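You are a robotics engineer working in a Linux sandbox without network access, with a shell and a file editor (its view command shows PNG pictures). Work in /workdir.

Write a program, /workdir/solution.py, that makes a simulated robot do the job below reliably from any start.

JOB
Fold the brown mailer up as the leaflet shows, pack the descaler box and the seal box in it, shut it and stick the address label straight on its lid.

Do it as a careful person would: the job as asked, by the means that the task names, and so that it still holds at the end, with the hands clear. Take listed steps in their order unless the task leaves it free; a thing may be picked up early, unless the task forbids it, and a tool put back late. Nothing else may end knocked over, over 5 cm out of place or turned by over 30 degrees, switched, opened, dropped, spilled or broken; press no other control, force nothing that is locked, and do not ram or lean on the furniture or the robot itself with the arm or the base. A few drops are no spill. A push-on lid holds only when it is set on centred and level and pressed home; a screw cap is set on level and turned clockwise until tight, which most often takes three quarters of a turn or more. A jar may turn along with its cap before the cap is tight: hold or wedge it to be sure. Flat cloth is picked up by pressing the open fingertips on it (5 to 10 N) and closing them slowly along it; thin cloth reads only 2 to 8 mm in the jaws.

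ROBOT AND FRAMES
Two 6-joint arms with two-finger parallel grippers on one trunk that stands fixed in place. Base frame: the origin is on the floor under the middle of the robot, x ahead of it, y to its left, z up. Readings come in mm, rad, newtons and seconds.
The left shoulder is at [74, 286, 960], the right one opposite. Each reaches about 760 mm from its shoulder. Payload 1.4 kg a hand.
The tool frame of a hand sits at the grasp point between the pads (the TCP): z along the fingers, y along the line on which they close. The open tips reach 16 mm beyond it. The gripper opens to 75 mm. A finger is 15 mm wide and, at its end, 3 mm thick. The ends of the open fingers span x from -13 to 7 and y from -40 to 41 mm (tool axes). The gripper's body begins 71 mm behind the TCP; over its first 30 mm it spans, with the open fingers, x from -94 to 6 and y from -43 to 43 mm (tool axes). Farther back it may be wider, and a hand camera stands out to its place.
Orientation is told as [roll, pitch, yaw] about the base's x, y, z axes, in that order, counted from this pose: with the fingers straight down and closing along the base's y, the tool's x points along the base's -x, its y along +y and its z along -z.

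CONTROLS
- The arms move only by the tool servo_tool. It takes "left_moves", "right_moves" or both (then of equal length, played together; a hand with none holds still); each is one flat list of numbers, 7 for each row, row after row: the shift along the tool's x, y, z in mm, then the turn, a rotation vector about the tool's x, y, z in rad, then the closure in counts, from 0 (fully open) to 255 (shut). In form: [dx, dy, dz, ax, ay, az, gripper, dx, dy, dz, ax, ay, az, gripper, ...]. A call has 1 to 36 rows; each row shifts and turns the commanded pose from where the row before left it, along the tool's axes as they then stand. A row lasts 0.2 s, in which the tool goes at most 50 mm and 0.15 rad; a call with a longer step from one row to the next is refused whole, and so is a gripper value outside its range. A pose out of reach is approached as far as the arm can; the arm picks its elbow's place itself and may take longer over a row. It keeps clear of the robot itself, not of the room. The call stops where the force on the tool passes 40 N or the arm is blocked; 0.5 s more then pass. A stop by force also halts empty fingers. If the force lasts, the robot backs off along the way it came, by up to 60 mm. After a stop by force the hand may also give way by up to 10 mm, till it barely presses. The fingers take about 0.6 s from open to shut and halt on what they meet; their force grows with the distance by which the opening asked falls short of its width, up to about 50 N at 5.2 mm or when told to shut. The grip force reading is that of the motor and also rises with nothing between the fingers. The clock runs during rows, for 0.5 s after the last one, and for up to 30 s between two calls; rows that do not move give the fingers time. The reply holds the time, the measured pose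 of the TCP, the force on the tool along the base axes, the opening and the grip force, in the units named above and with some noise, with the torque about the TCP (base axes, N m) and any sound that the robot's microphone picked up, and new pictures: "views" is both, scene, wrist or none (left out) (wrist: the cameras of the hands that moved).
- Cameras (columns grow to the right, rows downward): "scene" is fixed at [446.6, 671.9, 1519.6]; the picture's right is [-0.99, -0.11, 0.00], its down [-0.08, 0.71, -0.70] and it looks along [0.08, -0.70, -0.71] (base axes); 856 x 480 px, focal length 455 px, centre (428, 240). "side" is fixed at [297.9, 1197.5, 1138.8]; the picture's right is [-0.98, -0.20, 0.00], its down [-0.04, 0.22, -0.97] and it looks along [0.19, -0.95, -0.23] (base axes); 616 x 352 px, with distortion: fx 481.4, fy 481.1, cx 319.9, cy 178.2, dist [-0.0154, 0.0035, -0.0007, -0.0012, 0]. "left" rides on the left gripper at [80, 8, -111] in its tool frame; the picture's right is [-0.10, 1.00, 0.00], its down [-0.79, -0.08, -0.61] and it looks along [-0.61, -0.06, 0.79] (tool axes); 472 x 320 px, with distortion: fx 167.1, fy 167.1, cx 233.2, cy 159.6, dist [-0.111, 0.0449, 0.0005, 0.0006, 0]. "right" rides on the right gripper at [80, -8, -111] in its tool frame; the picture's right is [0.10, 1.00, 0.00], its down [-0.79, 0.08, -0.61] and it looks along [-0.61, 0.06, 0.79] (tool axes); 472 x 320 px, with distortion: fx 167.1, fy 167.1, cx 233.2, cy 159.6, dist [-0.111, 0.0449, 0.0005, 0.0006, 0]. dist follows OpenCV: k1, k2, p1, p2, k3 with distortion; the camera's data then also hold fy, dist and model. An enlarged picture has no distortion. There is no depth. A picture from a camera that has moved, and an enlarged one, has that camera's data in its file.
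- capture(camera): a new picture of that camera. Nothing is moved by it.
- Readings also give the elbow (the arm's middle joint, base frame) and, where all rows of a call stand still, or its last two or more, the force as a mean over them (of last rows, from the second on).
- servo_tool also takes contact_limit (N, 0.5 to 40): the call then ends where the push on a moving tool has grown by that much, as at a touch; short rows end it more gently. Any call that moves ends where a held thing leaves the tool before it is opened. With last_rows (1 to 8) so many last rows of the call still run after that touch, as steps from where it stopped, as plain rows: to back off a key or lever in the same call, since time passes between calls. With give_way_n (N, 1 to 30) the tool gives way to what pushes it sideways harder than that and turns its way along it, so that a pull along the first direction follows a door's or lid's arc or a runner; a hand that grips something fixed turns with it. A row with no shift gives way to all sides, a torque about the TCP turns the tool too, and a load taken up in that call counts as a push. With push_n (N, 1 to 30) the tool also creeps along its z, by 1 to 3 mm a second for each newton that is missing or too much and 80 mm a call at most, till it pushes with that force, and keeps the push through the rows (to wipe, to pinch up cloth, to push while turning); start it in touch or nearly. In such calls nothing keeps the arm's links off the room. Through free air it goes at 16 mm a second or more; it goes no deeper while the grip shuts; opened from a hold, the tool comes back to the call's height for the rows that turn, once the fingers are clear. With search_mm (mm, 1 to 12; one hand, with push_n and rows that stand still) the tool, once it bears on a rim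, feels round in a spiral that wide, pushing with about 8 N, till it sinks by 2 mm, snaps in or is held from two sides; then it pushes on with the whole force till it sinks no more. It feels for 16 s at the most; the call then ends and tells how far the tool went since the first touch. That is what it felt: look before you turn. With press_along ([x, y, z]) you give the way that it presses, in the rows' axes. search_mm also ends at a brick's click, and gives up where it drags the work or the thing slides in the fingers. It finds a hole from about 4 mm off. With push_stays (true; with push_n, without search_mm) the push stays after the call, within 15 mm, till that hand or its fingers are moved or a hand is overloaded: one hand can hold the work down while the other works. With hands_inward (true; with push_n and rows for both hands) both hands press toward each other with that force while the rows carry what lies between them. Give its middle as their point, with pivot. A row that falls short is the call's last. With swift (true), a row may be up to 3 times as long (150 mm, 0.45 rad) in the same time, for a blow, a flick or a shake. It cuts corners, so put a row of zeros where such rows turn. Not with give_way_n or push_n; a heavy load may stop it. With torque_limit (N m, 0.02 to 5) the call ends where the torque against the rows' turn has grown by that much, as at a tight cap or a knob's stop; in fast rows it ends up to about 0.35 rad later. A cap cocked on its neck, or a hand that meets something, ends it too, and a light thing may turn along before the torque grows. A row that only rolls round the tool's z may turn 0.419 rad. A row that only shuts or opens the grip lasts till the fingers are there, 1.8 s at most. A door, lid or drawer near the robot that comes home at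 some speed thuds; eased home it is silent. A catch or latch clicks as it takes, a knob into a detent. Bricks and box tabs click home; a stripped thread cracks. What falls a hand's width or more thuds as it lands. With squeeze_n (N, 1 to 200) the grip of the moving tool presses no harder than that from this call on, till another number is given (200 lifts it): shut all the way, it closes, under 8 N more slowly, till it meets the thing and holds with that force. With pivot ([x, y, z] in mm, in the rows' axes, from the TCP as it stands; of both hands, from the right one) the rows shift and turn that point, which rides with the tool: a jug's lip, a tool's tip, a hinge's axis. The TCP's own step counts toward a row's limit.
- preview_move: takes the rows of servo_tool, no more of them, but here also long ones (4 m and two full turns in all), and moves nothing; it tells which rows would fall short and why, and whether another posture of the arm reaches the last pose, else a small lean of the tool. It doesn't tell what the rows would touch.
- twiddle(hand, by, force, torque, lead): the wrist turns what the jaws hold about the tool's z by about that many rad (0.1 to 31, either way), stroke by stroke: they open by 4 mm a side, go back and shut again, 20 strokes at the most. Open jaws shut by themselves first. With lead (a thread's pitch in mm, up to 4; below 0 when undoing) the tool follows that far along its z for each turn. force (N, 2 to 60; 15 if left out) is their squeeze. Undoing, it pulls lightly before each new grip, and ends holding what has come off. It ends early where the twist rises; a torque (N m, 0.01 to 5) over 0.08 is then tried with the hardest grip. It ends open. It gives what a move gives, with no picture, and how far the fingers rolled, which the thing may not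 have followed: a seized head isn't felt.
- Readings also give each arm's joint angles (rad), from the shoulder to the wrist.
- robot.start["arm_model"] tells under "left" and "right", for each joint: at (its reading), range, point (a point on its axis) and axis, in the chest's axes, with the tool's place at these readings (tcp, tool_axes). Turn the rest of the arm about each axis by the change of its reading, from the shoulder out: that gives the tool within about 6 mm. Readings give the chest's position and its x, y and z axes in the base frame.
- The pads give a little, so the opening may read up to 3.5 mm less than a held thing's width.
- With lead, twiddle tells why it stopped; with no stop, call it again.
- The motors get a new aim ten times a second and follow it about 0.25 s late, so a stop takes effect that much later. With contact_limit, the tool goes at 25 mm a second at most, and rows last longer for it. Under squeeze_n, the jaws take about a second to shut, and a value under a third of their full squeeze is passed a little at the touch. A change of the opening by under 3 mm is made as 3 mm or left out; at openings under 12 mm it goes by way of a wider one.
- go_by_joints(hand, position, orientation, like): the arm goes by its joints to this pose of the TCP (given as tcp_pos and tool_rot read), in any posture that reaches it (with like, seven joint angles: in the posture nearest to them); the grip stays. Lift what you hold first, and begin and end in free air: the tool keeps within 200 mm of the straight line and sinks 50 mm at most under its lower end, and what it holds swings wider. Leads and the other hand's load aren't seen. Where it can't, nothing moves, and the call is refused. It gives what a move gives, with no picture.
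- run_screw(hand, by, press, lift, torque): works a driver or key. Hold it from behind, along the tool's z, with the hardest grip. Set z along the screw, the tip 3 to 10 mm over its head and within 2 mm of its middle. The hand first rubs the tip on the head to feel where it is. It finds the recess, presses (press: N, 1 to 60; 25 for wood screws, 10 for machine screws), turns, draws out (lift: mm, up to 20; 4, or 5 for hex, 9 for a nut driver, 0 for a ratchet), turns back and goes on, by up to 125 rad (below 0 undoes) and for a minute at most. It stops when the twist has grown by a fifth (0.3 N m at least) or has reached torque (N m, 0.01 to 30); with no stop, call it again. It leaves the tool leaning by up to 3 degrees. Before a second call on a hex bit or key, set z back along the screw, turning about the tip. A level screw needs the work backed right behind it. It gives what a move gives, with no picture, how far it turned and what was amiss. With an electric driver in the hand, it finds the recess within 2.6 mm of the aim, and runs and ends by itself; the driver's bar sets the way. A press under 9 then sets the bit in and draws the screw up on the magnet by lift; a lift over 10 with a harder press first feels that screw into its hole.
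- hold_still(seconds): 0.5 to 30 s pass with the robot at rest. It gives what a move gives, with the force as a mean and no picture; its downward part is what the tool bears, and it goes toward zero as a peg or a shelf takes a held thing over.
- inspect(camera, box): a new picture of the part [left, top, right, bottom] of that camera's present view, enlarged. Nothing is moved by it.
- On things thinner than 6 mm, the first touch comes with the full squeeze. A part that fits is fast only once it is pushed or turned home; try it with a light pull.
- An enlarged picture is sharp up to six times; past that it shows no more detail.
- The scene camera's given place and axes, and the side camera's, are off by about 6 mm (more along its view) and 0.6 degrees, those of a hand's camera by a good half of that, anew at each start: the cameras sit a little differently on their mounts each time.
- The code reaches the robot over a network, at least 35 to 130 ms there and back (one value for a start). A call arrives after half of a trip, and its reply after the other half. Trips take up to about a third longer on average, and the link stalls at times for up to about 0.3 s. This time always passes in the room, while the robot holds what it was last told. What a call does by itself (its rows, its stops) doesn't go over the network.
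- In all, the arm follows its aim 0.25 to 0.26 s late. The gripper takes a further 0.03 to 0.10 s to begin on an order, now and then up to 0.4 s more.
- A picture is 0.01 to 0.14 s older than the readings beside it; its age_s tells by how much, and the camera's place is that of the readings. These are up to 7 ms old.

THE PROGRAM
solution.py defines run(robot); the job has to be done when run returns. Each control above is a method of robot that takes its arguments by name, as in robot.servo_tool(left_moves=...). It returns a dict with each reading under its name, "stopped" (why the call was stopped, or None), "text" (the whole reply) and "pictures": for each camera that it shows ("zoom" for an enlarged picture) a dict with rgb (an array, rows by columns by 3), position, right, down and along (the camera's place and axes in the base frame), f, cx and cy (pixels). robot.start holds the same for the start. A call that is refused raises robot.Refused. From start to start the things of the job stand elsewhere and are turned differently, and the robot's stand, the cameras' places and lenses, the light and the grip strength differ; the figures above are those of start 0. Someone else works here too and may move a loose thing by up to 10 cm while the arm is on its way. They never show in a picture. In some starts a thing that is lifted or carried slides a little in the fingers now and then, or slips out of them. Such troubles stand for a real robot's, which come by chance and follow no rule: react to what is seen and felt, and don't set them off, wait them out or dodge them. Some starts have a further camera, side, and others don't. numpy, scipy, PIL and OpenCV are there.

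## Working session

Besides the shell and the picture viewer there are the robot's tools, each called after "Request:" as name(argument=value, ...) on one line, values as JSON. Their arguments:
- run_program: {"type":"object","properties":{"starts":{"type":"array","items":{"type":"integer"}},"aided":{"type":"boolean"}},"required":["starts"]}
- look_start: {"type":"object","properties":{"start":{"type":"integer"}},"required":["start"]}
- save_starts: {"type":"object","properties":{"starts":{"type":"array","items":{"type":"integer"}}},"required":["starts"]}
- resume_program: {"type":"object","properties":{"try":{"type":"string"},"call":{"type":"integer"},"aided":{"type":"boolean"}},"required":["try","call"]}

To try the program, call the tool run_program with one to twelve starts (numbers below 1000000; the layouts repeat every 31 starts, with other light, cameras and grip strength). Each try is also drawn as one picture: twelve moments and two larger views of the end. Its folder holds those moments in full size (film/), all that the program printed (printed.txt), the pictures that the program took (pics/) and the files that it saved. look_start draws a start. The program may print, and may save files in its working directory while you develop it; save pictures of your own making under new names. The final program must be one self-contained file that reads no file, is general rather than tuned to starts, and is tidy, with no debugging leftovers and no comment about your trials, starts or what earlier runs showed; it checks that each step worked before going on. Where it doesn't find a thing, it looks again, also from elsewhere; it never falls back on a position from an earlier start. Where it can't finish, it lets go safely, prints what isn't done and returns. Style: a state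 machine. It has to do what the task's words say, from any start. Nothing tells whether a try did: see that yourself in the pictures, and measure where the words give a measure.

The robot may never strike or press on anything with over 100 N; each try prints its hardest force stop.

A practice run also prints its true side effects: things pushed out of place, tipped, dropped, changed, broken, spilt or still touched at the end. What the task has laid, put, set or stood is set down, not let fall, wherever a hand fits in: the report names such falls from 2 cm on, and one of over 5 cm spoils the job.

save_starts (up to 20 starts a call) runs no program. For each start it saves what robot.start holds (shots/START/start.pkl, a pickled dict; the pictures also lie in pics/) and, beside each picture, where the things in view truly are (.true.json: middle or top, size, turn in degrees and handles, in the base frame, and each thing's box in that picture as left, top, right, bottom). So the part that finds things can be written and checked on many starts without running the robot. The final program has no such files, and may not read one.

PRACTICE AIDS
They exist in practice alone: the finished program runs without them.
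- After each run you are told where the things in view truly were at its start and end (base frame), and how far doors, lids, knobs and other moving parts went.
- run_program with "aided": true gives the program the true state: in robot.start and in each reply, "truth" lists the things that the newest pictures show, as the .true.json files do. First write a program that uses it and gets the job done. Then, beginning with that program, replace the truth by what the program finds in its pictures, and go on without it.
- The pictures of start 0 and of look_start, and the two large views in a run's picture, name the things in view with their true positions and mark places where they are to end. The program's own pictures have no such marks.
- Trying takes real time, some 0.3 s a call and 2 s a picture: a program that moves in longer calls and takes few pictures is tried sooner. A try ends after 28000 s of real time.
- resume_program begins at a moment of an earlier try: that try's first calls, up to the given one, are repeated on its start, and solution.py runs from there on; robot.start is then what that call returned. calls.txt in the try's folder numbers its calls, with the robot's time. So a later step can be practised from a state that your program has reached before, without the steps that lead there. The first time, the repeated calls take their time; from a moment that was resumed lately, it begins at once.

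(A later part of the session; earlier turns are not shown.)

```bash
cd /workdir; cat src/geometry.py src/arms.py
```

```text
import cv2
import numpy as np
from scipy.ndimage import gaussian_filter1d, map_coordinates
from scipy.optimize import least_squares
from scipy.spatial.transform import Rotation

# ---------------------------------------------------------------- geometry (mm, N; degrees where named so)

TABLE = 740.0
X, Y, Z = np.eye(3)


def vec(*values):
    return np.array(values, float)


def unit(v):
    return np.asarray(v, float) / np.linalg.norm(v)


def rotation(vector):
    return cv2.Rodrigues(np.array(vector, float))[0]


def rotation_vector(matrix):
    return Rotation.from_matrix(matrix).as_rotvec()


def about(axis, degrees):
    return rotation(unit(axis) * np.radians(degrees))


def polar(degrees):
    return np.cos(np.radians(degrees)), np.sin(np.radians(degrees))


def wrap(degrees, period=360.0):
    return (degrees + period / 2) % period - period / 2


def tool_axes(fingers, flat_side):
    """Axes of a hand whose fingers point one way and whose flat (camera) side faces another."""
    z = unit(fingers)
    x = unit(flat_side - z * (z @ flat_side))
    return np.column_stack([x, np.cross(z, x), z])


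class Frame:
    """A place on the table: an origin, turned about the vertical by yaw degrees."""

    def __init__(self, x, y, yaw, z=TABLE):
        self.origin, self.yaw, self.axes = vec(x, y, z), float(yaw), about(Z, yaw)

    def __call__(self, *point):
        return self.origin + np.asarray(point if len(point) == 3 else point[0], float) @ self.axes.T

    def local(self, point):
        return (point - self.origin) @ self.axes

    def moved(self, dx, dy, turn):
        return Frame(self.origin[0] + dx, self.origin[1] + dy, self.yaw + turn, self.origin[2])

    def raised(self, height, pivot=(0, 0, 0), turn=np.eye(3)):
        """This place lifted off the table, and tilted about one of its points by a turn in its own axes."""
        other = Frame(0, 0, self.yaw)
        other.origin, other.axes = self(pivot - turn @ pivot) + height * Z, self.axes @ turn
        return other


class Trouble(Exception):
    """A step did not go as it should."""
from geometry import *

# ---------------------------------------------------------------- the arms

SHOULDER = {"left": vec(60, 300, 960), "right": vec(60, -300, 960)}
UPPER_ARM, FOREARM, WRIST, HAND, HAND_OFFSET, ELBOW_BEND = 264.0, 252.3, 74.0, 166.5, 43.3, 0.2402
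JOINT_LOW = vec(-2.583, -1.536, 0.49, -1.536, 0.035, -2.059)
JOINT_HIGH = vec(2.583, 2.059, 3.054, 1.536, 3.107, 2.059)
SERVO_GIVE = 1e-3 / vec(80, 80, 80, 10, 10, 10)  # rad per N mm, seen in the readings
LINK_GIVE = 1e-3 * np.radians([0.05, 0.03, 0.02, 0.55, 0.8, 0.6])  # rad per N mm, not seen in them
JOINT_PLAY = np.radians([0.12, 0.03, 0, 0, 0.03, 0.05])
MOST_STRAIN = 96.0  # an aim much farther than this from the tool counts as a blocked arm
BLOCKED = 4.5  # N, more than the joints' friction explains
OPEN = 75.0
TIP = vec(0, 0, 16)


def arm_points(side, q):
    """Tool position and axes, and the shoulder, elbow and two wrist points, at these joint angles."""
    out = vec(np.cos(q[0]), np.sin(q[0]), 0)
    across = vec(-out[1], out[0], 0)

    def link(angle):
        return np.sin(angle) * out + np.cos(angle) * Z

    pitch = q[1] + q[2] + q[3]
    shoulder = SHOULDER[side] + 20 * out
    elbow = shoulder + UPPER_ARM * link(q[1])
    wrist = elbow + FOREARM * link(q[1] + q[2] - ELBOW_BEND)
    knuckle = wrist + WRIST * link(pitch)
    z = link(pitch) * np.sin(q[4]) - across * np.cos(q[4])
    y0 = link(pitch) * np.cos(q[4]) + across * np.sin(q[4])
    x0 = link(pitch + np.pi / 2)
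    x, y = x0 * np.cos(q[5]) + y0 * np.sin(q[5]), y0 * np.cos(q[5]) - x0 * np.sin(q[5])
    return knuckle + HAND * z + HAND_OFFSET * x, np.array([x, y, z]).T, (shoulder, elbow, wrist, knuckle)


def arm_joints(side, position, axes, straightest=0.0):
    """Joint angles that put the tool there; for a pose too far away the elbow is as straight as is allowed."""
    x, z = axes[:, 0], axes[:, 2]
    knuckle = position - HAND * z - HAND_OFFSET * x - SHOULDER[side]
    heading = np.arctan2(knuckle[1], knuckle[0])
    out = vec(np.cos(heading), np.sin(heading), 0)
    across = vec(-out[1], out[0], 0)
    pitch = np.arctan2(z @ out, z[2]) % (2 * np.pi)
    swing = np.arccos(np.clip(-z @ across, -1, 1))
    r, h = knuckle @ out - 20 - WRIST * np.sin(pitch), knuckle[2] - WRIST * np.cos(pitch)
    elbow = np.arccos(np.clip((r * r + h * h - UPPER_ARM**2 - FOREARM**2) / (2 * UPPER_ARM * FOREARM), -1, np.cos(straightest)))
    lift = np.arctan2(r, h) - np.arctan2(FOREARM * np.sin(elbow), UPPER_ARM + FOREARM * np.cos(elbow))
    x0 = np.cos(pitch) * out - np.sin(pitch) * Z
    y0 = (np.sin(pitch) * out + np.cos(pitch) * Z) * np.cos(swing) + across * np.sin(swing)
    return vec(heading, lift, elbow + ELBOW_BEND, pitch - lift - elbow - ELBOW_BEND, swing, np.arctan2(x @ y0, x @ x0))


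def joint_room(q):
    return min((q - JOINT_LOW).min(), (JOINT_HIGH - q).min())


def jacobian(side, q, at):
    """Motion (shift over turn) of a point of the tool for each joint."""
    position, axes, (shoulder, elbow, wrist, knuckle) = arm_points(side, q)
    across = vec(-np.sin(q[0]), np.cos(q[0]), 0)
    spin = np.array([Z, across, across, across, np.cross(knuckle - wrist, across) / WRIST, axes[:, 2]])
    levers = position + axes @ at - np.array([SHOULDER[side], shoulder, elbow, wrist, knuckle, knuckle])
    return np.vstack([np.cross(spin, levers).T, spin.T])


def sag(side, q):
    """How far the hand's weight bends the wrist."""
    return LINK_GIVE * vec(0, 0, 0, 1, 1, 0) * jacobian(side, q, vec(-30, 0, -120))[2] * -8.8


def arm_spheres(side, q, gap):
    """Rows of x, y, z, radius that cover an arm."""
    position, axes, (shoulder, elbow, wrist, knuckle) = arm_points(side, q)
    back = np.cross(knuckle - wrist, vec(-np.sin(q[0]), np.cos(q[0]), 0)) / WRIST
    rods = [(shoulder, elbow, 42, 7), (elbow, wrist, 40, 8), (wrist, knuckle, 34, 3),
            (knuckle + 25 * back, knuckle + 60 * back, 32, 2), (wrist + 25 * back, wrist + 55 * back, 28, 2)]
    hand = [((-43, 0, -180), (-43, 0, -100), 30, 4), ((0, 0, -118), (70, 0, -118), 12, 4), ((87, 0, -118),) * 2 + (22, 1)]
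    hand += [((-82, y, -78), (-8, y, -78), 17, 4) for y in (-28, 0, 28)]
    for s in (-1, 1):
        y = s * gap / 2
        hand += [((-88, y + s * 13, -58), (-6, y + s * 13, -58), 15, 5), ((-50, y + s * 9, -40), (-4, y + s * 9, -36), 12, 3),
                 ((-22, y + s * 6, -16), (-2, y + s * 6, -16), 10, 2), ((-6, y + s * 3, -2), (0, y + s, 10), 8, 2)]
    rods += [(position + axes @ a, position + axes @ b, r, n) for a, b, r, n in hand]
    return np.vstack([np.c_[np.linspace(a, b, n), np.full(n, r)] for a, b, r, n in rods])


def gap_between(a, b):
    return (np.linalg.norm(a[:, None, :3] - b[None, :, :3], axis=2) - a[:, None, 3] - b[None, :, 3]).min()


def gap_to_trunk(spheres):
    s = spheres[5:]
    return (np.hypot(np.maximum(s[:, 0] - 178, 0), np.maximum(abs(s[:, 2] - 850) - 50, 0)) - s[:, 3]).min()


class Goal:
    """Where a point of the tool is to be, how the tool is turned, its opening, and the force it exerts there."""

    def __init__(self, point, axes, gap=0.0, at=TIP, force=(0, 0, 0)):
        self.point, self.axes, self.gap = np.array(point, float), axes, float(gap)
        self.at, self.force = np.array(at, float), np.array(force, float)

    @property
    def position(self):
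        return self.point - self.axes @ self.at

    def but(self, **changes):
        return Goal(**{**vars(self), **changes})

    def shifted(self, shift, **changes):
        return self.but(point=self.point + shift, **changes)

    def held_at(self, at):
        return self.but(point=self.position + self.axes @ at, at=at)

    def turned(self, centre, turn, **changes):
        return self.but(point=centre + turn @ (self.point - centre), axes=turn @ self.axes).but(**changes)

    def carried(self, start, end, **changes):
        """This goal, moved along with a thing from one frame to another."""
        return self.but(point=end(start.local(self.point)), axes=end.axes @ start.axes.T @ self.axes, **changes)

    def toward(self, other, t):
        start = self.held_at(other.at)
        return other.but(point=start.point + t * (other.point - start.point), force=start.force + t * (other.force - start.force),
                         axes=start.axes @ rotation(t * rotation_vector(start.axes.T @ other.axes)))


class Arm:
    """One arm: its readings, its present aim, and how its true pose differs from the read one."""

    holding = False

    def __init__(self, side, reply):
        self.side = side
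        self.errors = np.zeros(17)  # joint zeros, shift and tilt of the shoulder, shift and turn of the camera
        self.read(reply)
        self.resync()

    def read(self, reply):
        axes = Rotation.from_euler("xyz", reply[self.side + "_tool_rot"]).as_matrix() * [-1, 1, -1]
        self.joints = arm_joints(self.side, vec(*reply[self.side + "_tcp_pos"]), axes)
        self.gap = reply[self.side + "_finger_gap"]

    def resync(self):
        self.aim, self.trim = self.joints.copy(), np.zeros(6)
        self.goal = Goal(*self.pose(), gap=getattr(self, "goal", self).gap, at=np.zeros(3))

    def bent(self, joints):
        strain = self.aim - joints
        return joints + sag(self.side, joints) - strain * LINK_GIVE / SERVO_GIVE - JOINT_PLAY * np.tanh(strain / 0.003)

    def pose_at(self, bent, errors):
        position, axes, _ = arm_points(self.side, bent + errors[:6])
        tilt, base = rotation([*errors[9:11], 0]), SHOULDER[self.side]
        return base + errors[6:9] + tilt @ (position - base), tilt @ axes

    def pose(self):
        return self.pose_at(self.bent(self.joints), self.errors)

    def point(self, at=TIP):
        position, axes = self.pose()
        return position + axes @ at

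    def joints_for(self, goal):
        tilt, base = rotation([*self.errors[9:11], 0]), SHOULDER[self.side]
        q = arm_joints(self.side, base + (goal.position - base - self.errors[6:9]) @ tilt, tilt.T @ goal.axes, 0.29) - self.errors[:6]
        return q - sag(self.side, q)

    def aim_for(self, goal):
        q = self.joints_for(goal)
        lever = jacobian(self.side, q, goal.at)[:3]
        torques = goal.force @ lever
        strain = np.linalg.norm(lever @ (SERVO_GIVE * torques))
        aim = q + (SERVO_GIVE + LINK_GIVE) * torques * MOST_STRAIN / max(strain, MOST_STRAIN) + self.trim
        return np.clip(aim, JOINT_LOW + 0.01, JOINT_HIGH - 0.01)

    def goal_at(self, joints, **rest):
        return Goal(*self.pose_at(joints + sag(self.side, joints), self.errors), at=np.zeros(3), **rest)

    def reaches(self, goal):
        """Whether the arm comes at least near to a goal."""
        joints = self.joints_for(goal)
        return joint_room(joints) > -0.15 and np.linalg.norm(self.goal_at(joints).position - goal.position) < 20

    def push(self):
        """The force that the tool exerts, reckoned from how far the joints stay behind their aim."""
        weight = 1 / vec(1, 1.5, 1.5, 0.25, 0.15, 0.15)
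        lever = jacobian(self.side, self.joints, self.goal.at)[:3].T
        return np.linalg.lstsq(lever * weight[:, None], (self.aim - self.joints) / SERVO_GIVE * weight, rcond=None)[0]

    def miss(self, pressed=()):
        """Shift and turn from the true pose to the goal, without the shift along the directions pressed."""
        position, axes = self.pose()
        shift = self.goal.point - position - axes @ self.goal.at
        for direction in pressed:
            shift -= unit(direction) * (shift @ unit(direction))
        return np.r_[shift, rotation_vector(self.goal.axes @ axes.T)]

    def correct(self, pressed=(), gain=1.0):
        weight = vec(1, 1, 1, 150, 150, 150)
        motion = jacobian(self.side, self.joints, self.goal.at) * weight[:, None]
        change = np.linalg.solve(motion.T @ motion + 25.0**2 * np.eye(6), motion.T @ (weight * self.miss(pressed)))
        limit = vec(0.04, 0.04, 0.05, 0.15, 0.15, 0.1)
        self.trim = np.clip(self.trim + gain * change, -limit, limit)


class Hands:
    """Moves both arms, in true coordinates."""

    def __init__(self, robot):
        self.robot, self.heard = robot, ""
        self.arms = {side: Arm(side, robot.start) for side in SHOULDER}

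    def __getitem__(self, side):
        return self.arms[side]

    def take(self, reply):
        for arm in self.arms.values():
            arm.read(reply)
        self.heard += reply.get("heard") or ""
        return reply

    def move(self, speed=150.0, turn=35.0, dwell=0, options=None, **paths):
        """Each hand named goes straight from goal to goal; speed in mm and turn in degrees a second."""
        paths = {side: path if isinstance(path, list) else [path] for side, path in paths.items()}
        steps = {side: [] for side in paths}
        last = {side: self[side].goal for side in paths}
        for k in range(max(map(len, paths.values()))):
            goals = {side: path[min(k, len(path) - 1)] for side, path in paths.items()}
            seconds = 0.01
            for side, goal in goals.items():
                a, b = (arm_points(side, self[side].aim_for(g)) for g in (last[side], goal))
                seconds = max(seconds, np.linalg.norm(a[0] - b[0]) / speed,
                              np.degrees(np.linalg.norm(rotation_vector(a[1].T @ b[1]))) / turn)
            count = int(np.ceil(seconds / 0.2))
            for side, goal in goals.items():
                steps[side] += [last[side].toward(goal, (i + 1) / count) for i in range(count)]
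            last = goals
        self.play({side: goals + goals[-1:] * dwell for side, goals in steps.items()}, options or {})

    def play(self, steps, options, retries=2):
        rows = []
        aims = {side: self[side].aim for side in steps}
        for goals in (dict(zip(steps, row)) for row in zip(*steps.values())):
            targets = {side: self[side].aim_for(goal) for side, goal in goals.items()}
            legs = {}
            for side in steps:
                if not self[side].reaches(goals[side]):
                    raise Trouble(f"the {side} hand cannot reach {goals[side].point.round()}")
                (p0, r0, _), (p1, r1, _) = arm_points(side, aims[side]), arm_points(side, targets[side])
                legs[side] = (p1 - p0) @ r0, rotation_vector(r0.T @ r1)
            count = int(max(max(np.linalg.norm(shift) / 49, np.linalg.norm(turn) / 0.148) for shift, turn in legs.values())) + 1
            for i in range(count):
                rows.append({side: ([*(shift @ rotation(turn * i / count) / count), *(turn / count),
                                     round(255 * (1 - np.clip(goals[side].gap / OPEN, 0, 1)))],
                                    aims[side] + (targets[side] - aims[side]) * (i + 1) / count, goals[side])
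                             for side, (shift, turn) in legs.items()})
                rows[-1]["whole"] = i == count - 1
            aims = targets
        while rows:
            size = max(i for i, row in enumerate(rows[:36]) if row["whole"]) + 1
            batch, rows = rows[:size], rows[size:]
            moves = {side + "_moves": [float(v) for row in batch for v in row[side][0]] for side in steps}
            reply = self.take(self.robot.servo_tool(views="none", **moves, **options))
            for side in steps:
                _, self[side].aim, self[side].goal = batch[-1][side]
            short = [key for key in reply if "out of reach" in key]
            if reply["stopped"] or short:
                for side in steps:
                    self[side].resync()
                if "left the tool" in (reply["stopped"] or "") and not any(self[side].holding for side in steps) and retries:
                    return self.play({side: goals[-2:] for side, goals in steps.items()}, options, retries - 1)
                raise Trouble(f"a move was cut short: {reply['stopped'] or reply[short[0]]}")

    def settle(self, side, pressed=(), within=0.7, tries=4):
        """Corrects the aim until the hand is at its goal, other than along the directions it presses."""
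        arm = self[side]
        for _ in range(tries):
            miss, trim = arm.miss(pressed), arm.trim
            if np.linalg.norm(miss[:3]) < within and np.linalg.norm(miss[3:]) < 0.02:
                break
            arm.correct(pressed)
            self.move(dwell=1, **{side: arm.goal})
            if (arm.push() - arm.goal.force) @ unit(miss[:3]) > BLOCKED:
                arm.trim = trim
                self.move(**{side: arm.goal})
                break

    def track(self, side, goals, pressed=(), speed=60.0):
        """Follows the goals one by one, correcting the aim on the way."""
        for goal in goals:
            self.move(speed=speed, **{side: goal})
            self[side].correct(pressed(goal) if callable(pressed) else pressed, gain=0.6)

    def press(self, dwell=1, **forces):
        """Each hand named exerts a force from where it now is."""
        for side in forces:
            self[side].trim = np.zeros(6)
        self.move(speed=80, dwell=dwell, **{side: self[side].goal.but(point=self[side].point(self[side].goal.at), force=force) for side, force in forces.items()})

    def wait(self, seconds=0.5):
        self.take(self.robot.hold_still(seconds=seconds))
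```

```bash
cd /workdir; cat src/mailer.py src/seeing.py src/skills.py
```

```text
from geometry import *

# ---------------------------------------------------------------- the mailer
# Its own axes: u to its right, v toward its lid, from the middle of its floor.

CARD = 3.0
WALL = 63.0
HALF_DEPTH, HALF_WIDTH, EAR_HINGE, WING_HINGE = 61.5, 98.3, 94.8, 87.0
LID_HINGE, FLAP_HINGE, FLAP_EDGE, SIDE_EDGE = 124.4, 244.6, 303.0, 230.3
SIGN = {"left": -1, "right": 1}


def symmetric(half):
    return half + [(-u, v) for u, v in half[::-1]]


def panel_table():
    """name: (parent, a point of the hinge, the way in which the panel lies from it, corners)"""
    ear = [(EAR_HINGE, 64.5), (149, 64.5), (153, 68.5), (153, 106), (129, 120), (EAR_HINGE, 122)]
    wing = [(WING_HINGE, 128), (100, 131), (115, 140), (130, 158), (142, 178), (142, 220), (WING_HINGE, 238)]
    panels = {
        "floor": (None, (0, 0), Y, symmetric([(HALF_WIDTH, -HALF_DEPTH), (HALF_WIDTH, HALF_DEPTH)])),
        "front": ("floor", (0, -HALF_DEPTH), -Y, symmetric([(95, -LID_HINGE), (95, -HALF_DEPTH)])),
        "back": ("floor", (0, HALF_DEPTH), Y, symmetric([(95, HALF_DEPTH), (95, LID_HINGE)])),
        "lid": ("back", (0, LID_HINGE), Y, symmetric([(88, LID_HINGE), (88, FLAP_HINGE)])),
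        "flap": ("lid", (0, FLAP_HINGE), Y, symmetric([(83, FLAP_HINGE), (83, 283), (77, 297), (63, FLAP_EDGE)])),
    }
    for side, s in SIGN.items():
        for name, parent, hinge, corners in (
                ("front ear", "front", EAR_HINGE, [(u, -v) for u, v in ear[::-1]]),
                ("back ear", "back", EAR_HINGE, ear),
                ("wing", "lid", WING_HINGE, wing),
                ("outer", "floor", HALF_WIDTH, [(HALF_WIDTH, -63), (161.4, -63), (161.4, 63), (HALF_WIDTH, 63)]),
                ("rim", f"{side} outer", 161.4, [(161.4, -59), (168.2, -59), (168.2, 59), (161.4, 59)]),
                ("inner", f"{side} rim", 168.2, [(168.2, -59), (230, -56), (230, 56), (168.2, 59)])):
            panels[f"{side} {name}"] = parent, (s * hinge, 0), s * X, [(s * u, v) for u, v in corners[::s]]
    return panels


PANELS = panel_table()


def crease_length(panel):
    _, _, outward, corners = PANELS[panel]
    return np.ptp(np.array(corners) @ np.cross(outward, Z)[:2])


def panel_poses(angles):
    """For each panel the turn and shift that take its points from the flat blank to the folded mailer."""
    poses = {}
    for name, (parent, hinge, outward, _) in PANELS.items():
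        turn, shift = poses.get(parent, (np.eye(3), np.zeros(3)))
        fold, pivot = about(np.cross(outward, Z), angles.get(name, 0.0)), vec(*hinge, CARD / 2)
        poses[name] = turn @ fold, shift + turn @ (pivot - fold @ pivot)
    return poses


def blank_outline(step=3.0):
    """Points on the flat blank's upper edge, and the way along the edge (card on the left) at each."""
    lines = [[(11, -124.4), (95, -124.4)], [(95, -122), (129, -120), (153, -106), (153, -68.5)],
             [(168.2, -59), (230, -56), (230, -48)], [(230, -17), (230, 17)], [(230, 48), (230, 56), (168.2, 59)],
             [(153, 68.5), (153, 106), (129, 120), (105, 121.4)], [(115, 140), (130, 158), (142, 178), (142, 220), (90, 237)],
             [(83, 247), (83, 283), (77, 297), (63, 303), (0, 303)]]
    points, ways = [], []
    for line in lines + [[(-u, v) for u, v in line[::-1]] for line in lines]:
        for a, b in zip(line, line[1:]):
            a, b = vec(*a, CARD), vec(*b, CARD)
            count = max(1, int(np.linalg.norm(b - a) / step))
            points += [a + (b - a) * (i + 0.5) / count for i in range(count)]
            ways += [unit(b - a)] * count
    return np.array(points), np.array(ways)
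from cameras import *

# ---------------------------------------------------------------- seeing the folded mailer


def panel_edges(step=4.0):
    """For each panel, points round the edge of both its faces, and the way along the edge at each."""
    edges = {}
    for name, (*_, corners) in PANELS.items():
        points, ways = [], []
        for a, b in zip(corners, corners[1:] + corners[:1]):
            a, b = vec(*a, 0), vec(*b, 0)
            count = max(1, int(np.linalg.norm(b - a) / step))
            points += [a + (b - a) * (i + 0.5) / count for i in range(count)]
            ways += [unit(b - a)] * count
        edges[name] = np.vstack([points, points + CARD * Z]), np.vstack([ways, ways])
    return edges


def panel_rings():
    """Each panel's outline, with enough points on it to bend in a wide lens."""
    return {name: np.array([vec(*a, CARD / 2) + vec(*np.subtract(b, a), 0) * t
                            for a, b in zip(corners, corners[1:] + corners[:1]) for t in (0, 0.25, 0.5, 0.75)])
            for name, (*_, corners) in PANELS.items()}


def panel_grids(step=14.0):
    """Points spread over each panel."""
    grid = np.mgrid[-240:240:step, -130:310:step].reshape(2, -1).T
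    return {name: np.vstack([RINGS[name]] + [vec(*p, CARD / 2) for p in grid if cv2.pointPolygonTest(np.float32(corners), p, False) > 0])
            for name, (*_, corners) in PANELS.items()}


EDGES, RINGS = panel_edges(), panel_rings()
GRIDS = panel_grids()


class Mailer:
    """Where the mailer lies and how far each of its creases is folded, in degrees."""

    def __init__(self, place, angles=()):
        self.place, self.angles = place, {**dict.fromkeys(PANELS, 0.0), **dict(angles)}

    def changed(self, change, names):
        return Mailer(self.place.moved(*change[:3]), {**self.angles, **{n: self.angles[n] + d for n, d in zip(names, change[3:])}})

    def folded(self, angles, place=None):
        return Mailer(place or self.place, {**self.angles, **angles})

    def gripping(self, panel, spot, skew, gap=0.0):
        """The goal with a spot of a panel between the pads. The fingers point toward its crease and along skew,
        and their flat side faces away from skew."""
        turn, shift = self.poses()[panel]
        return Goal(turn @ vec(*spot, CARD / 2) + shift, turn @ tool_axes(skew - PANELS[panel][2], -skew), gap, np.zeros(3))

    def poses(self):
        return {name: (self.place.axes @ turn, self.place(shift)) for name, (turn, shift) in panel_poses(self.angles).items()}

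    def point(self, panel, u, v, w=CARD / 2):
        turn, shift = self.poses()[panel]
        return turn @ vec(u, v, w) + shift

    def edges(self):
        poses = self.poses()
        return (np.vstack([EDGES[name][0] @ turn.T + shift for name, (turn, shift) in poses.items()]),
                np.vstack([EDGES[name][1] @ turn.T for name, (turn, _) in poses.items()]))

    def spheres(self):
        points = np.vstack([GRIDS[name] @ turn.T + shift for name, (turn, shift) in self.poses().items()])
        return np.c_[points, np.full(len(points), 3.0)]

    def silhouette(self, camera, scale=1.0, faces=(0,)):
        mask = np.zeros([int(n * scale) for n in camera.image.shape[:2]], np.uint8)
        for name, (turn, shift) in self.poses().items():
            for w in faces:
                pixels = (camera.project((RINGS[name] + w * Z) @ turn.T + shift) + 0.5) * scale - 0.5
                cv2.fillPoly(mask, [np.int32(np.clip(pixels, -4000, 4000) * 16)], 1, shift=4)
        return mask


class View:
    """A camera in its true place, and which of its pixels the robot hides."""

    def __init__(self, camera, hidden):
        self.camera, self.hidden, self.warmth = camera, np.uint8(hidden), camera.warmth()
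        self.scale = 200 / camera.image.shape[1]
        size = [int(n * self.scale) for n in camera.image.shape[1::-1]]
        self.votes = cv2.resize((camera.card() - 0.5) * (hidden == 0), size, interpolation=cv2.INTER_AREA)

    def agreement(self, mailer):
        return float((self.votes * mailer.silhouette(self.camera, self.scale)).sum())


def search_mailer(views, mailer, doubts, drift):
    """Moves the mailer and its doubtful creases, step by smaller step, till its silhouette covers the card best."""
    names = list(doubts)
    spread = vec(drift, drift, drift / 2.5, *doubts.values())
    change = np.zeros(len(spread))

    def merit(x):
        return sum(view.agreement(mailer.changed(x, names)) for view in views) - 2 * ((x / spread) ** 2).sum()

    best = merit(change)
    for size in (1, 0.5, 0.25, 0.25, 0.12):
        for k in range(len(spread)):
            for trial in [change + np.eye(len(spread))[k] * spread[k] * size * t for t in (-2, -1, -0.5, 0.5, 1, 2)]:
                score = merit(trial)
                if score > best:
                    best, change = score, trial
    return change, spread


def fit_mailer(views, mailer, doubts, drift=8.0):
    """The mailer as the views show it, the share of its outline found, and how sure each doubtful crease now is."""
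    names = list(doubts)
    change, spread = search_mailer(views, mailer, doubts, drift)
    for reach in (6, 4, 3, 2):
        guess, found, expected = mailer.changed(change, names), [], 0
        points, ways = guess.edges()
        for view in views:
            cover = guess.silhouette(view.camera, 2.0, (-CARD / 2, CARD / 2))
            pixels, normals = view.camera.normals(points, ways)
            normals *= np.where(sample(cover, 2 * (pixels + 3 * normals) + 0.5) > 0, -1, 1)[:, None]
            covered = [sample(cover, 2 * (pixels + k * normals) + 0.5) > 0 for k in (-3, 0.9, 2, 4)]
            seen = covered[0] & ~np.any(covered[1:], 0) & view.camera.shows(pixels) & (sample(view.hidden, pixels) == 0)
            if seen.sum() > 10:
                edges, fall = find_edges(view.warmth, pixels[seen], normals[seen], reach)
                clear = fall > 0.2 * np.percentile(fall, 75)
                found.append((view.camera, np.flatnonzero(seen)[clear], edges[clear], normals[seen][clear]))
                expected += seen.sum()
        if not found:
            return mailer, 0.0, doubts

        def misfit(x):
            points = mailer.changed(x, names).edges()[0]
            return np.concatenate([((camera.project(points[used]) - edges) * normals).sum(1)
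                                   for camera, used, edges, normals in found] + [x / spread])

        fit = least_squares(misfit, change, loss="cauchy", f_scale=max(0.7, reach / 4), x_scale=spread, ftol=1e-4)
        change = fit.x
    sure = 2 * np.sqrt(np.diag(np.linalg.pinv(fit.jac.T @ fit.jac)))[3:]
    return mailer.changed(change, names), (abs(fit.fun[:-len(spread)]) < 1.5).sum() / expected, dict(zip(names, sure))


class Eyes:
    """Takes pictures and puts their cameras in their true places."""

    def __init__(self, hands):
        self.hands, self.robot = hands, hands.robot
        self.scene = Camera(self.robot.start["pictures"]["scene"])
        self.scene_error = np.zeros(6), self.scene.position

    def picture(self, name):
        return Camera(self.robot.capture(camera=name)["pictures"][name])

    def share_hidden(self, spheres):
        """How much of the table the spheres hide from the scene camera."""
        rays = np.mgrid[220:700:30, -400:500:30, TABLE:TABLE + 1].reshape(3, -1).T - self.scene.position
        rays /= np.linalg.norm(rays, axis=1, keepdims=True)
        centres = spheres[:, :3] - self.scene.position
        return ((centres**2).sum(1) - (rays @ centres.T) ** 2 < (spheres[:, 3] + 15) ** 2).any(1).mean()

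    def robot_mask(self, camera, sides):
        mask = np.zeros(camera.image.shape[:2], np.uint8)
        for arm in (self.hands[side] for side in sides):
            for sphere in arm_spheres(arm.side, arm.joints + arm.errors[:6], arm.gap):
                centre = sphere[:3] + arm.errors[6:9]
                depth = (centre - camera.position) @ camera.axes[:, 2]
                if depth > 1.5 * sphere[3]:
                    radius = (sphere[3] + 5) / depth * camera.focal[0] + 2
                    cv2.circle(mask, [int(v) for v in camera.project(centre)], int(radius), 1, -1)
        return mask

    def hand_view(self, side):
        arm, camera = self.hands[side], self.picture(side)
        true = true_camera(arm, camera, joints_of_picture(arm, camera), arm.errors)
        hidden = hand_mask(in_hand(camera, side, arm.errors[11:]), arm.gap) | self.robot_mask(true, set(SIGN) - {side})
        return View(true, hidden | camera.dark(2))

    def scene_view(self, centre=None, half=300.0):
        if centre is None:
            camera = self.picture("scene")
        else:
            given = self.scene.moved(*self.scene_error)
            pixels = given.project(centre + half * np.array([X, -X, Y, -Y, 0.8 * Z]))
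            size = vec(*self.scene.image.shape[1::-1])
            box = np.r_[np.clip(pixels.min(0), 0, size - 40), np.clip(pixels.max(0), 40, size)]
            camera = Camera(self.robot.inspect(camera="scene", box=[int(v) for v in box])["pictures"]["zoom"])
        camera = camera.moved(*self.scene_error)
        return View(camera, self.robot_mask(camera, SIGN) | camera.dark(2))
from seeing import *

# ---------------------------------------------------------------- what both hands know how to do

CREASE_MOMENT = 0.9  # N mm for each mm of a crease's length
U, V = X, Y
OTHER = {"left": "right", "right": "left"}
DETOURS = sorted((vec(aside, -lift, fold, lift - fold, 0, 0) for aside in (0, 0.3, 0.6) for lift in (0, 0.15, 0.3, 0.5, 0.75)
                  for fold in (0, 0.35, -0.3)), key=np.linalg.norm)


def leaning(along_u, along_v, flat_side):
    """Axes of a hand whose fingers point down and by so many degrees along u and v."""
    return tool_axes(vec(np.tan(np.radians(along_u)), np.tan(np.radians(along_v)), -1), flat_side)


def touching(point, axes, direction, gap=0.0, force=0.0, finger=None):
    """The goal in which the foremost part of the fingertips, or of the one on that side, meets a point and pushes."""
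    sides = (-1, 1) if finger is None else (np.sign(axes[:, 1] @ finger),)
    corners = np.array([(x, s * (gap / 2 + y), TIP[2]) for x in (-7, 7) for s in sides for y in (0, 3)])
    lead = corners @ axes.T @ direction
    weights = np.exp(lead - lead.max())
    return Goal(point, axes, gap, weights @ corners / weights.sum(), force * direction)


class Skills:
    def __init__(self, robot):
        self.hands = Hands(robot)
        self.eyes = Eyes(self.hands)
        self.mailer, self.held = None, None
        self.parking = {side: min((vec(-SIGN[side] * heading, 0.0, 1.65, 1.35, np.pi / 2, 0) for heading in (0.8, 1.2, 1.6, 2.0)),
                                  key=lambda joints: self.eyes.share_hidden(arm_spheres(side, joints, OPEN))) for side in SIGN}

    def clearance(self, side, joints, gap, things):
        """The least distance of an arm from the robot, the table, the things on the board and the spheres given."""
        spheres = arm_spheres(side, joints, gap)
        beside_board = np.hypot(np.maximum(spheres[:, 1] - 30, 0), np.maximum(spheres[:, 2] - TABLE - 90, 0))
        return min(gap_to_trunk(spheres), gap_between(spheres, things),
                   (np.minimum(spheres[:, 2] - TABLE, beside_board) - spheres[:, 3]).min())

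    def swing(self, side, goal):
        """Takes a hand through free air, by way of the joints, with the least detour that keeps it clear."""
        arm, other = self.hands[side], self.hands[OTHER[side]]
        things = arm_spheres(other.side, other.joints + other.errors[:6], other.gap)
        if self.mailer:
            things = np.vstack([things, self.mailer.spheres()])
        start, end, share = arm.joints_for(arm.goal), arm.joints_for(goal), np.linspace(0, 1, 13)[:, None]
        gap, best = max(arm.gap, goal.gap), (-np.inf, None)
        for detour in DETOURS:
            path = start + (end - start) * share + np.sin(np.pi * share) * detour * [-SIGN[side], 1, 1, 1, 1, 1]
            path[1:-1] = np.clip(path[1:-1], JOINT_LOW + 0.08, JOINT_HIGH - 0.08)
            gaps = np.array([self.clearance(side, joints + arm.errors[:6], gap, things) for joints in path])
            spare = (gaps - np.minimum(20, np.minimum(gaps[0] + 60 * share, gaps[-1] + 60 * (1 - share))[:, 0] - 3)).min()
            best = max(best, (spare, path), key=lambda pair: pair[0])
            if spare >= 0:
                break
        arm.trim = np.zeros(6)
        count = 2 if abs(end - start).max() < 0.9 else 1
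        self.hands.move(speed=240, turn=42, **{side: [arm.goal_at(joints, gap=goal.gap) for joints in best[1][count:-1:count]] + [goal]})

    def park(self, *sides):
        for side in sides:
            self.swing(side, self.hands[side].goal_at(self.parking[side], gap=OPEN))

    def look(self, doubts=(), drift=8.0):
        views = [self.eyes.scene_view(self.mailer.place(0, 30, 0), 300)] + [self.eyes.hand_view(side) for side in SIGN if abs(self.hands[side].joints - self.parking[side]).max() > 0.2]
        self.mailer, share, sure = fit_mailer(views, self.mailer, dict(doubts), drift)
        if self.held:
            self.note_hold(*self.held[:2])
        return views, share, sure

    def note_hold(self, side, spot):
        """Notes where a spot of the floor, and the mailer's heading, lie in the hand that holds it."""
        position, axes = self.hands[side].pose()
        self.held = side, spot, (self.mailer.place(spot) - position) @ axes, self.mailer.place.axes[:, 0] @ axes

    def follow(self):
        """Takes the mailer's place from the hand that holds it."""
        side, spot, point, heading = self.held
        position, axes = self.hands[side].pose()
        yaw = self.mailer.place.yaw + wrap(np.degrees(np.arctan2(*(axes @ heading)[1::-1])) - self.mailer.place.yaw)
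        self.mailer.place = Frame(*(position + axes @ point - about(Z, yaw) @ spot)[:2], yaw)

    def pin(self, side, point, axes, force=14.0, gap=0.0, above=90.0):
        """Presses the fingertips down on a point."""
        hands, goal = self.hands, touching(point, axes, -Z, gap, force)
        free = goal.but(force=(0, 0, 0))
        self.swing(side, free.shifted(above * unit(Z - axes[:, 2])))
        hands.move(speed=100, **{side: free.shifted(6 * Z)})
        hands.settle(side, within=2)
        hands.move(speed=50, **{side: goal})

    def drag(self, side, target):
        """Draws the mailer along with the hand that pins it."""
        arm, place = self.hands[side], self.mailer.place
        pinned = arm.goal.shifted(target - place.origin)
        self.hands.move(speed=80, **{side: [arm.goal.but(force=-6 * Z), pinned.but(force=2.6 * unit(target - place.origin) - 6 * Z)]})
        self.hands.settle(side, pressed=[Z], within=2)
        self.hands.move(**{side: pinned})
        self.mailer.place = Frame(*target[:2], place.yaw)

    def lift_off(self, side, way=None):
        """Takes the strain off an arm, sideways first, and draws the hand back."""
        arm = self.hands[side]
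        free = Goal(*arm.pose(), arm.goal.gap, np.zeros(3)).held_at(arm.goal.at)
        way = 90 * unit(Z - free.axes[:, 2]) if way is None else way
        arm.trim = np.zeros(6)
        self.hands.move(speed=100, **{side: [free.but(force=Z * min(0, arm.goal.force[2]))] * 2 + [free, free.shifted(way)]})

    def scoop(self, side, panel, edge, axes, degrees, push, gap=OPEN, follow=1.0, curl=0.0):
        """Lifts a panel off the table: the pad of one open finger presses against its edge and rises with it."""
        hands, place = self.hands, self.mailer.place
        _, hinge, outward, _ = PANELS[panel]
        hinge = place(*(vec(*edge) - outward[:2] * ((vec(*edge) - hinge) @ outward[:2])), CARD / 2)
        outward = place.axes @ outward
        lowest = touching(hinge, axes, -Z, gap).at
        at = vec(lowest[0], np.sign(axes[:, 1] @ outward) * gap / 2, TIP[2])
        goal = Goal(place(*edge, max(0, (axes @ (at - lowest))[2])), axes, gap, at)
        beside = goal.shifted(7 * outward)
        self.swing(side, beside.shifted(60 * unit(Z - axes[:, 2])))
        hands.move(speed=100, **{side: beside.shifted(8 * Z)})
        hands.settle(side, within=1.5)
        hands.move(speed=40, **{side: [beside.but(force=-3 * Z), goal.but(force=-3 * Z - push * outward)]})
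        self.show("on edge", side)
        lift, crease = CREASE_MOMENT * crease_length(panel) / np.linalg.norm(goal.point - hinge), np.cross(outward, Z)
        path = []
        for angle in np.linspace(0, degrees, 7)[1:]:
            turn = about(crease, angle)
            point = hinge + turn @ (goal.point - hinge) * (1 - curl * (angle / degrees) ** 2)
            force = turn @ ((1 + lift * min(1, angle / 15)) * Z - push * outward)
            path.append(goal.but(point=point, axes=about(crease, follow * angle) @ axes, force=force))
        hands.move(speed=200, turn=42, **{side: path})
        self.show("scooped", side)
        eased = hands[side].goal.but(force=(0, 0, 0))
        hands.move(speed=60, **{side: [eased, eased.shifted(turn @ (25 * outward + 10 * Z))]})

    def pushing(self, panel, spot, axes, angle, gap=0.0, off=0.0, finger=None):
        """The goal in which the fingertips hold a panel at an angle by a spot on its underside, or stand off from it."""
        _, hinge, outward, _ = PANELS[panel]
        turn, shift = Mailer(self.mailer.place, {**self.mailer.angles, panel: angle}).poses()[panel]
        force = 0.0 if off else CREASE_MOMENT * crease_length(panel) / ((vec(*spot) - hinge) @ outward[:2])
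        return touching(turn @ vec(*spot, -off) + shift, axes, turn[:, 2], gap, force, finger)

    def calibration_goals(self, side, count):
        """Postures, as unlike each other as can be, from which the hand's camera sees the blank."""
        arm, place, choices = self.hands[side], self.mailer.place, []
        dice = np.random.default_rng(0)
        while len(choices) < 150:
            point = place(dice.uniform(-170, 130), dice.uniform(-170, 200), dice.uniform(45, 130))
            axes = rotation(vec(dice.uniform(-0.9, 0.9), dice.uniform(-0.8, 0.3), 0)) @ about(Z, dice.uniform(-150, 150)) @ tool_axes(-Z, -X)
            goal = Goal(point, axes, OPEN)
            eye, look = goal.position + axes @ CAMERA_PLACE[side], axes @ CAMERA_AXES[side][:, 2]
            if look[2] > -0.55 or np.linalg.norm(eye + look * (TABLE - eye[2]) / look[2] - place(0, 50, 0)) > 150:
                continue
            joints = arm.joints_for(goal)
            spheres = arm_spheres(side, joints, OPEN)
            floor = TABLE + np.where(spheres[:, 1] < 90, 115, 35)
            if joint_room(joints) > 0.15 and gap_to_trunk(spheres) > 30 and (spheres[:, 2] - spheres[:, 3] > floor).all():
                choices.append((joints, goal))
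        weight = vec(2, 1.5, 1, 1, 1.3, 0.5)
        chosen = [min(choices, key=lambda choice: abs(choice[0][4] - np.pi / 2) + abs(choice[0][5]) - 2 * joint_room(choice[0]))]
        while len(chosen) < count:
            chosen.append(max(choices, key=lambda choice: min(np.linalg.norm((choice[0] - c[0]) * weight) for c in chosen)))
        return [chosen[0][1]] + [goal for _, goal in sorted(chosen[1:], key=lambda choice: choice[0][5])]

    def calibrate(self):
        hands, eyes = self.hands, self.eyes
        scene = eyes.scene_view(self.mailer.place(0, 70, 0), 330)
        in_scene, score = find_blank(scene.camera)
        place, sightings, mounts = in_scene, [], {}
        self.mailer = Mailer(place)
        for side in SIGN:
            arm, shots = hands[side], []
            goals = self.calibration_goals(side, 11)
            for goal in goals:
                self.swing(side, goal)
                hands.wait()
                camera = eyes.picture(side)
                shots.append((camera, joints_of_picture(arm, camera)))
            self.park(side)
            brightest = shots[0][0].placed(np.zeros(3), np.eye(3))
            brightest.image = np.percentile([camera.image for camera, _ in shots], 75, axis=0)
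            mounts[side] = fit_mount(side, brightest)
            if mounts[side] is None:
                raise Trouble(f"the {side} hand's fingers were not seen")
            hidden = hand_mask(in_hand(brightest, side, mounts[side]), OPEN)
            for camera, joints in shots:
                pivot = arm.pose_at(joints, arm.errors)[0]
                found = locate_camera(true_camera(arm, camera, joints, arm.errors), place, hidden, pivot)
                if found:
                    seen = found[0].placed(place.local(found[0].position), place.axes.T @ found[0].axes)
                    sightings.append((side, joints, place.local(pivot), seen, found[1]))
                    place, misses = fit_arms(hands, sightings, mounts, place)
            if sum(sighting[0] == side for sighting in sightings) < 7 or np.median(misses) > 2.5:
                raise Trouble(f"the {side} arm could not be measured against the blank")
        self.misses = misses
        pivot = in_scene.origin
        rough = np.r_[place.origin - pivot, 0, 0, np.radians(place.yaw - in_scene.yaw)]
        points, ways = blank_outline()
        moved = scene.camera.moved(rough, pivot)
        fit = fit_camera(moved, scene.warmth, place(points), ways @ place.axes.T, place.origin,
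                         vec(3, 3, 10, 0.012, 0.012, 0.005), (6, 4, 3, 2), scene.hidden)
        true, given = moved.moved(fit[0], place.origin), eyes.scene
        eyes.scene_error = np.r_[true.position - given.position, rotation_vector(true.axes @ scene.camera.axes.T @ rotation(eyes.scene_error[0][3:]))], given.position
        self.mailer = Mailer(place)
```

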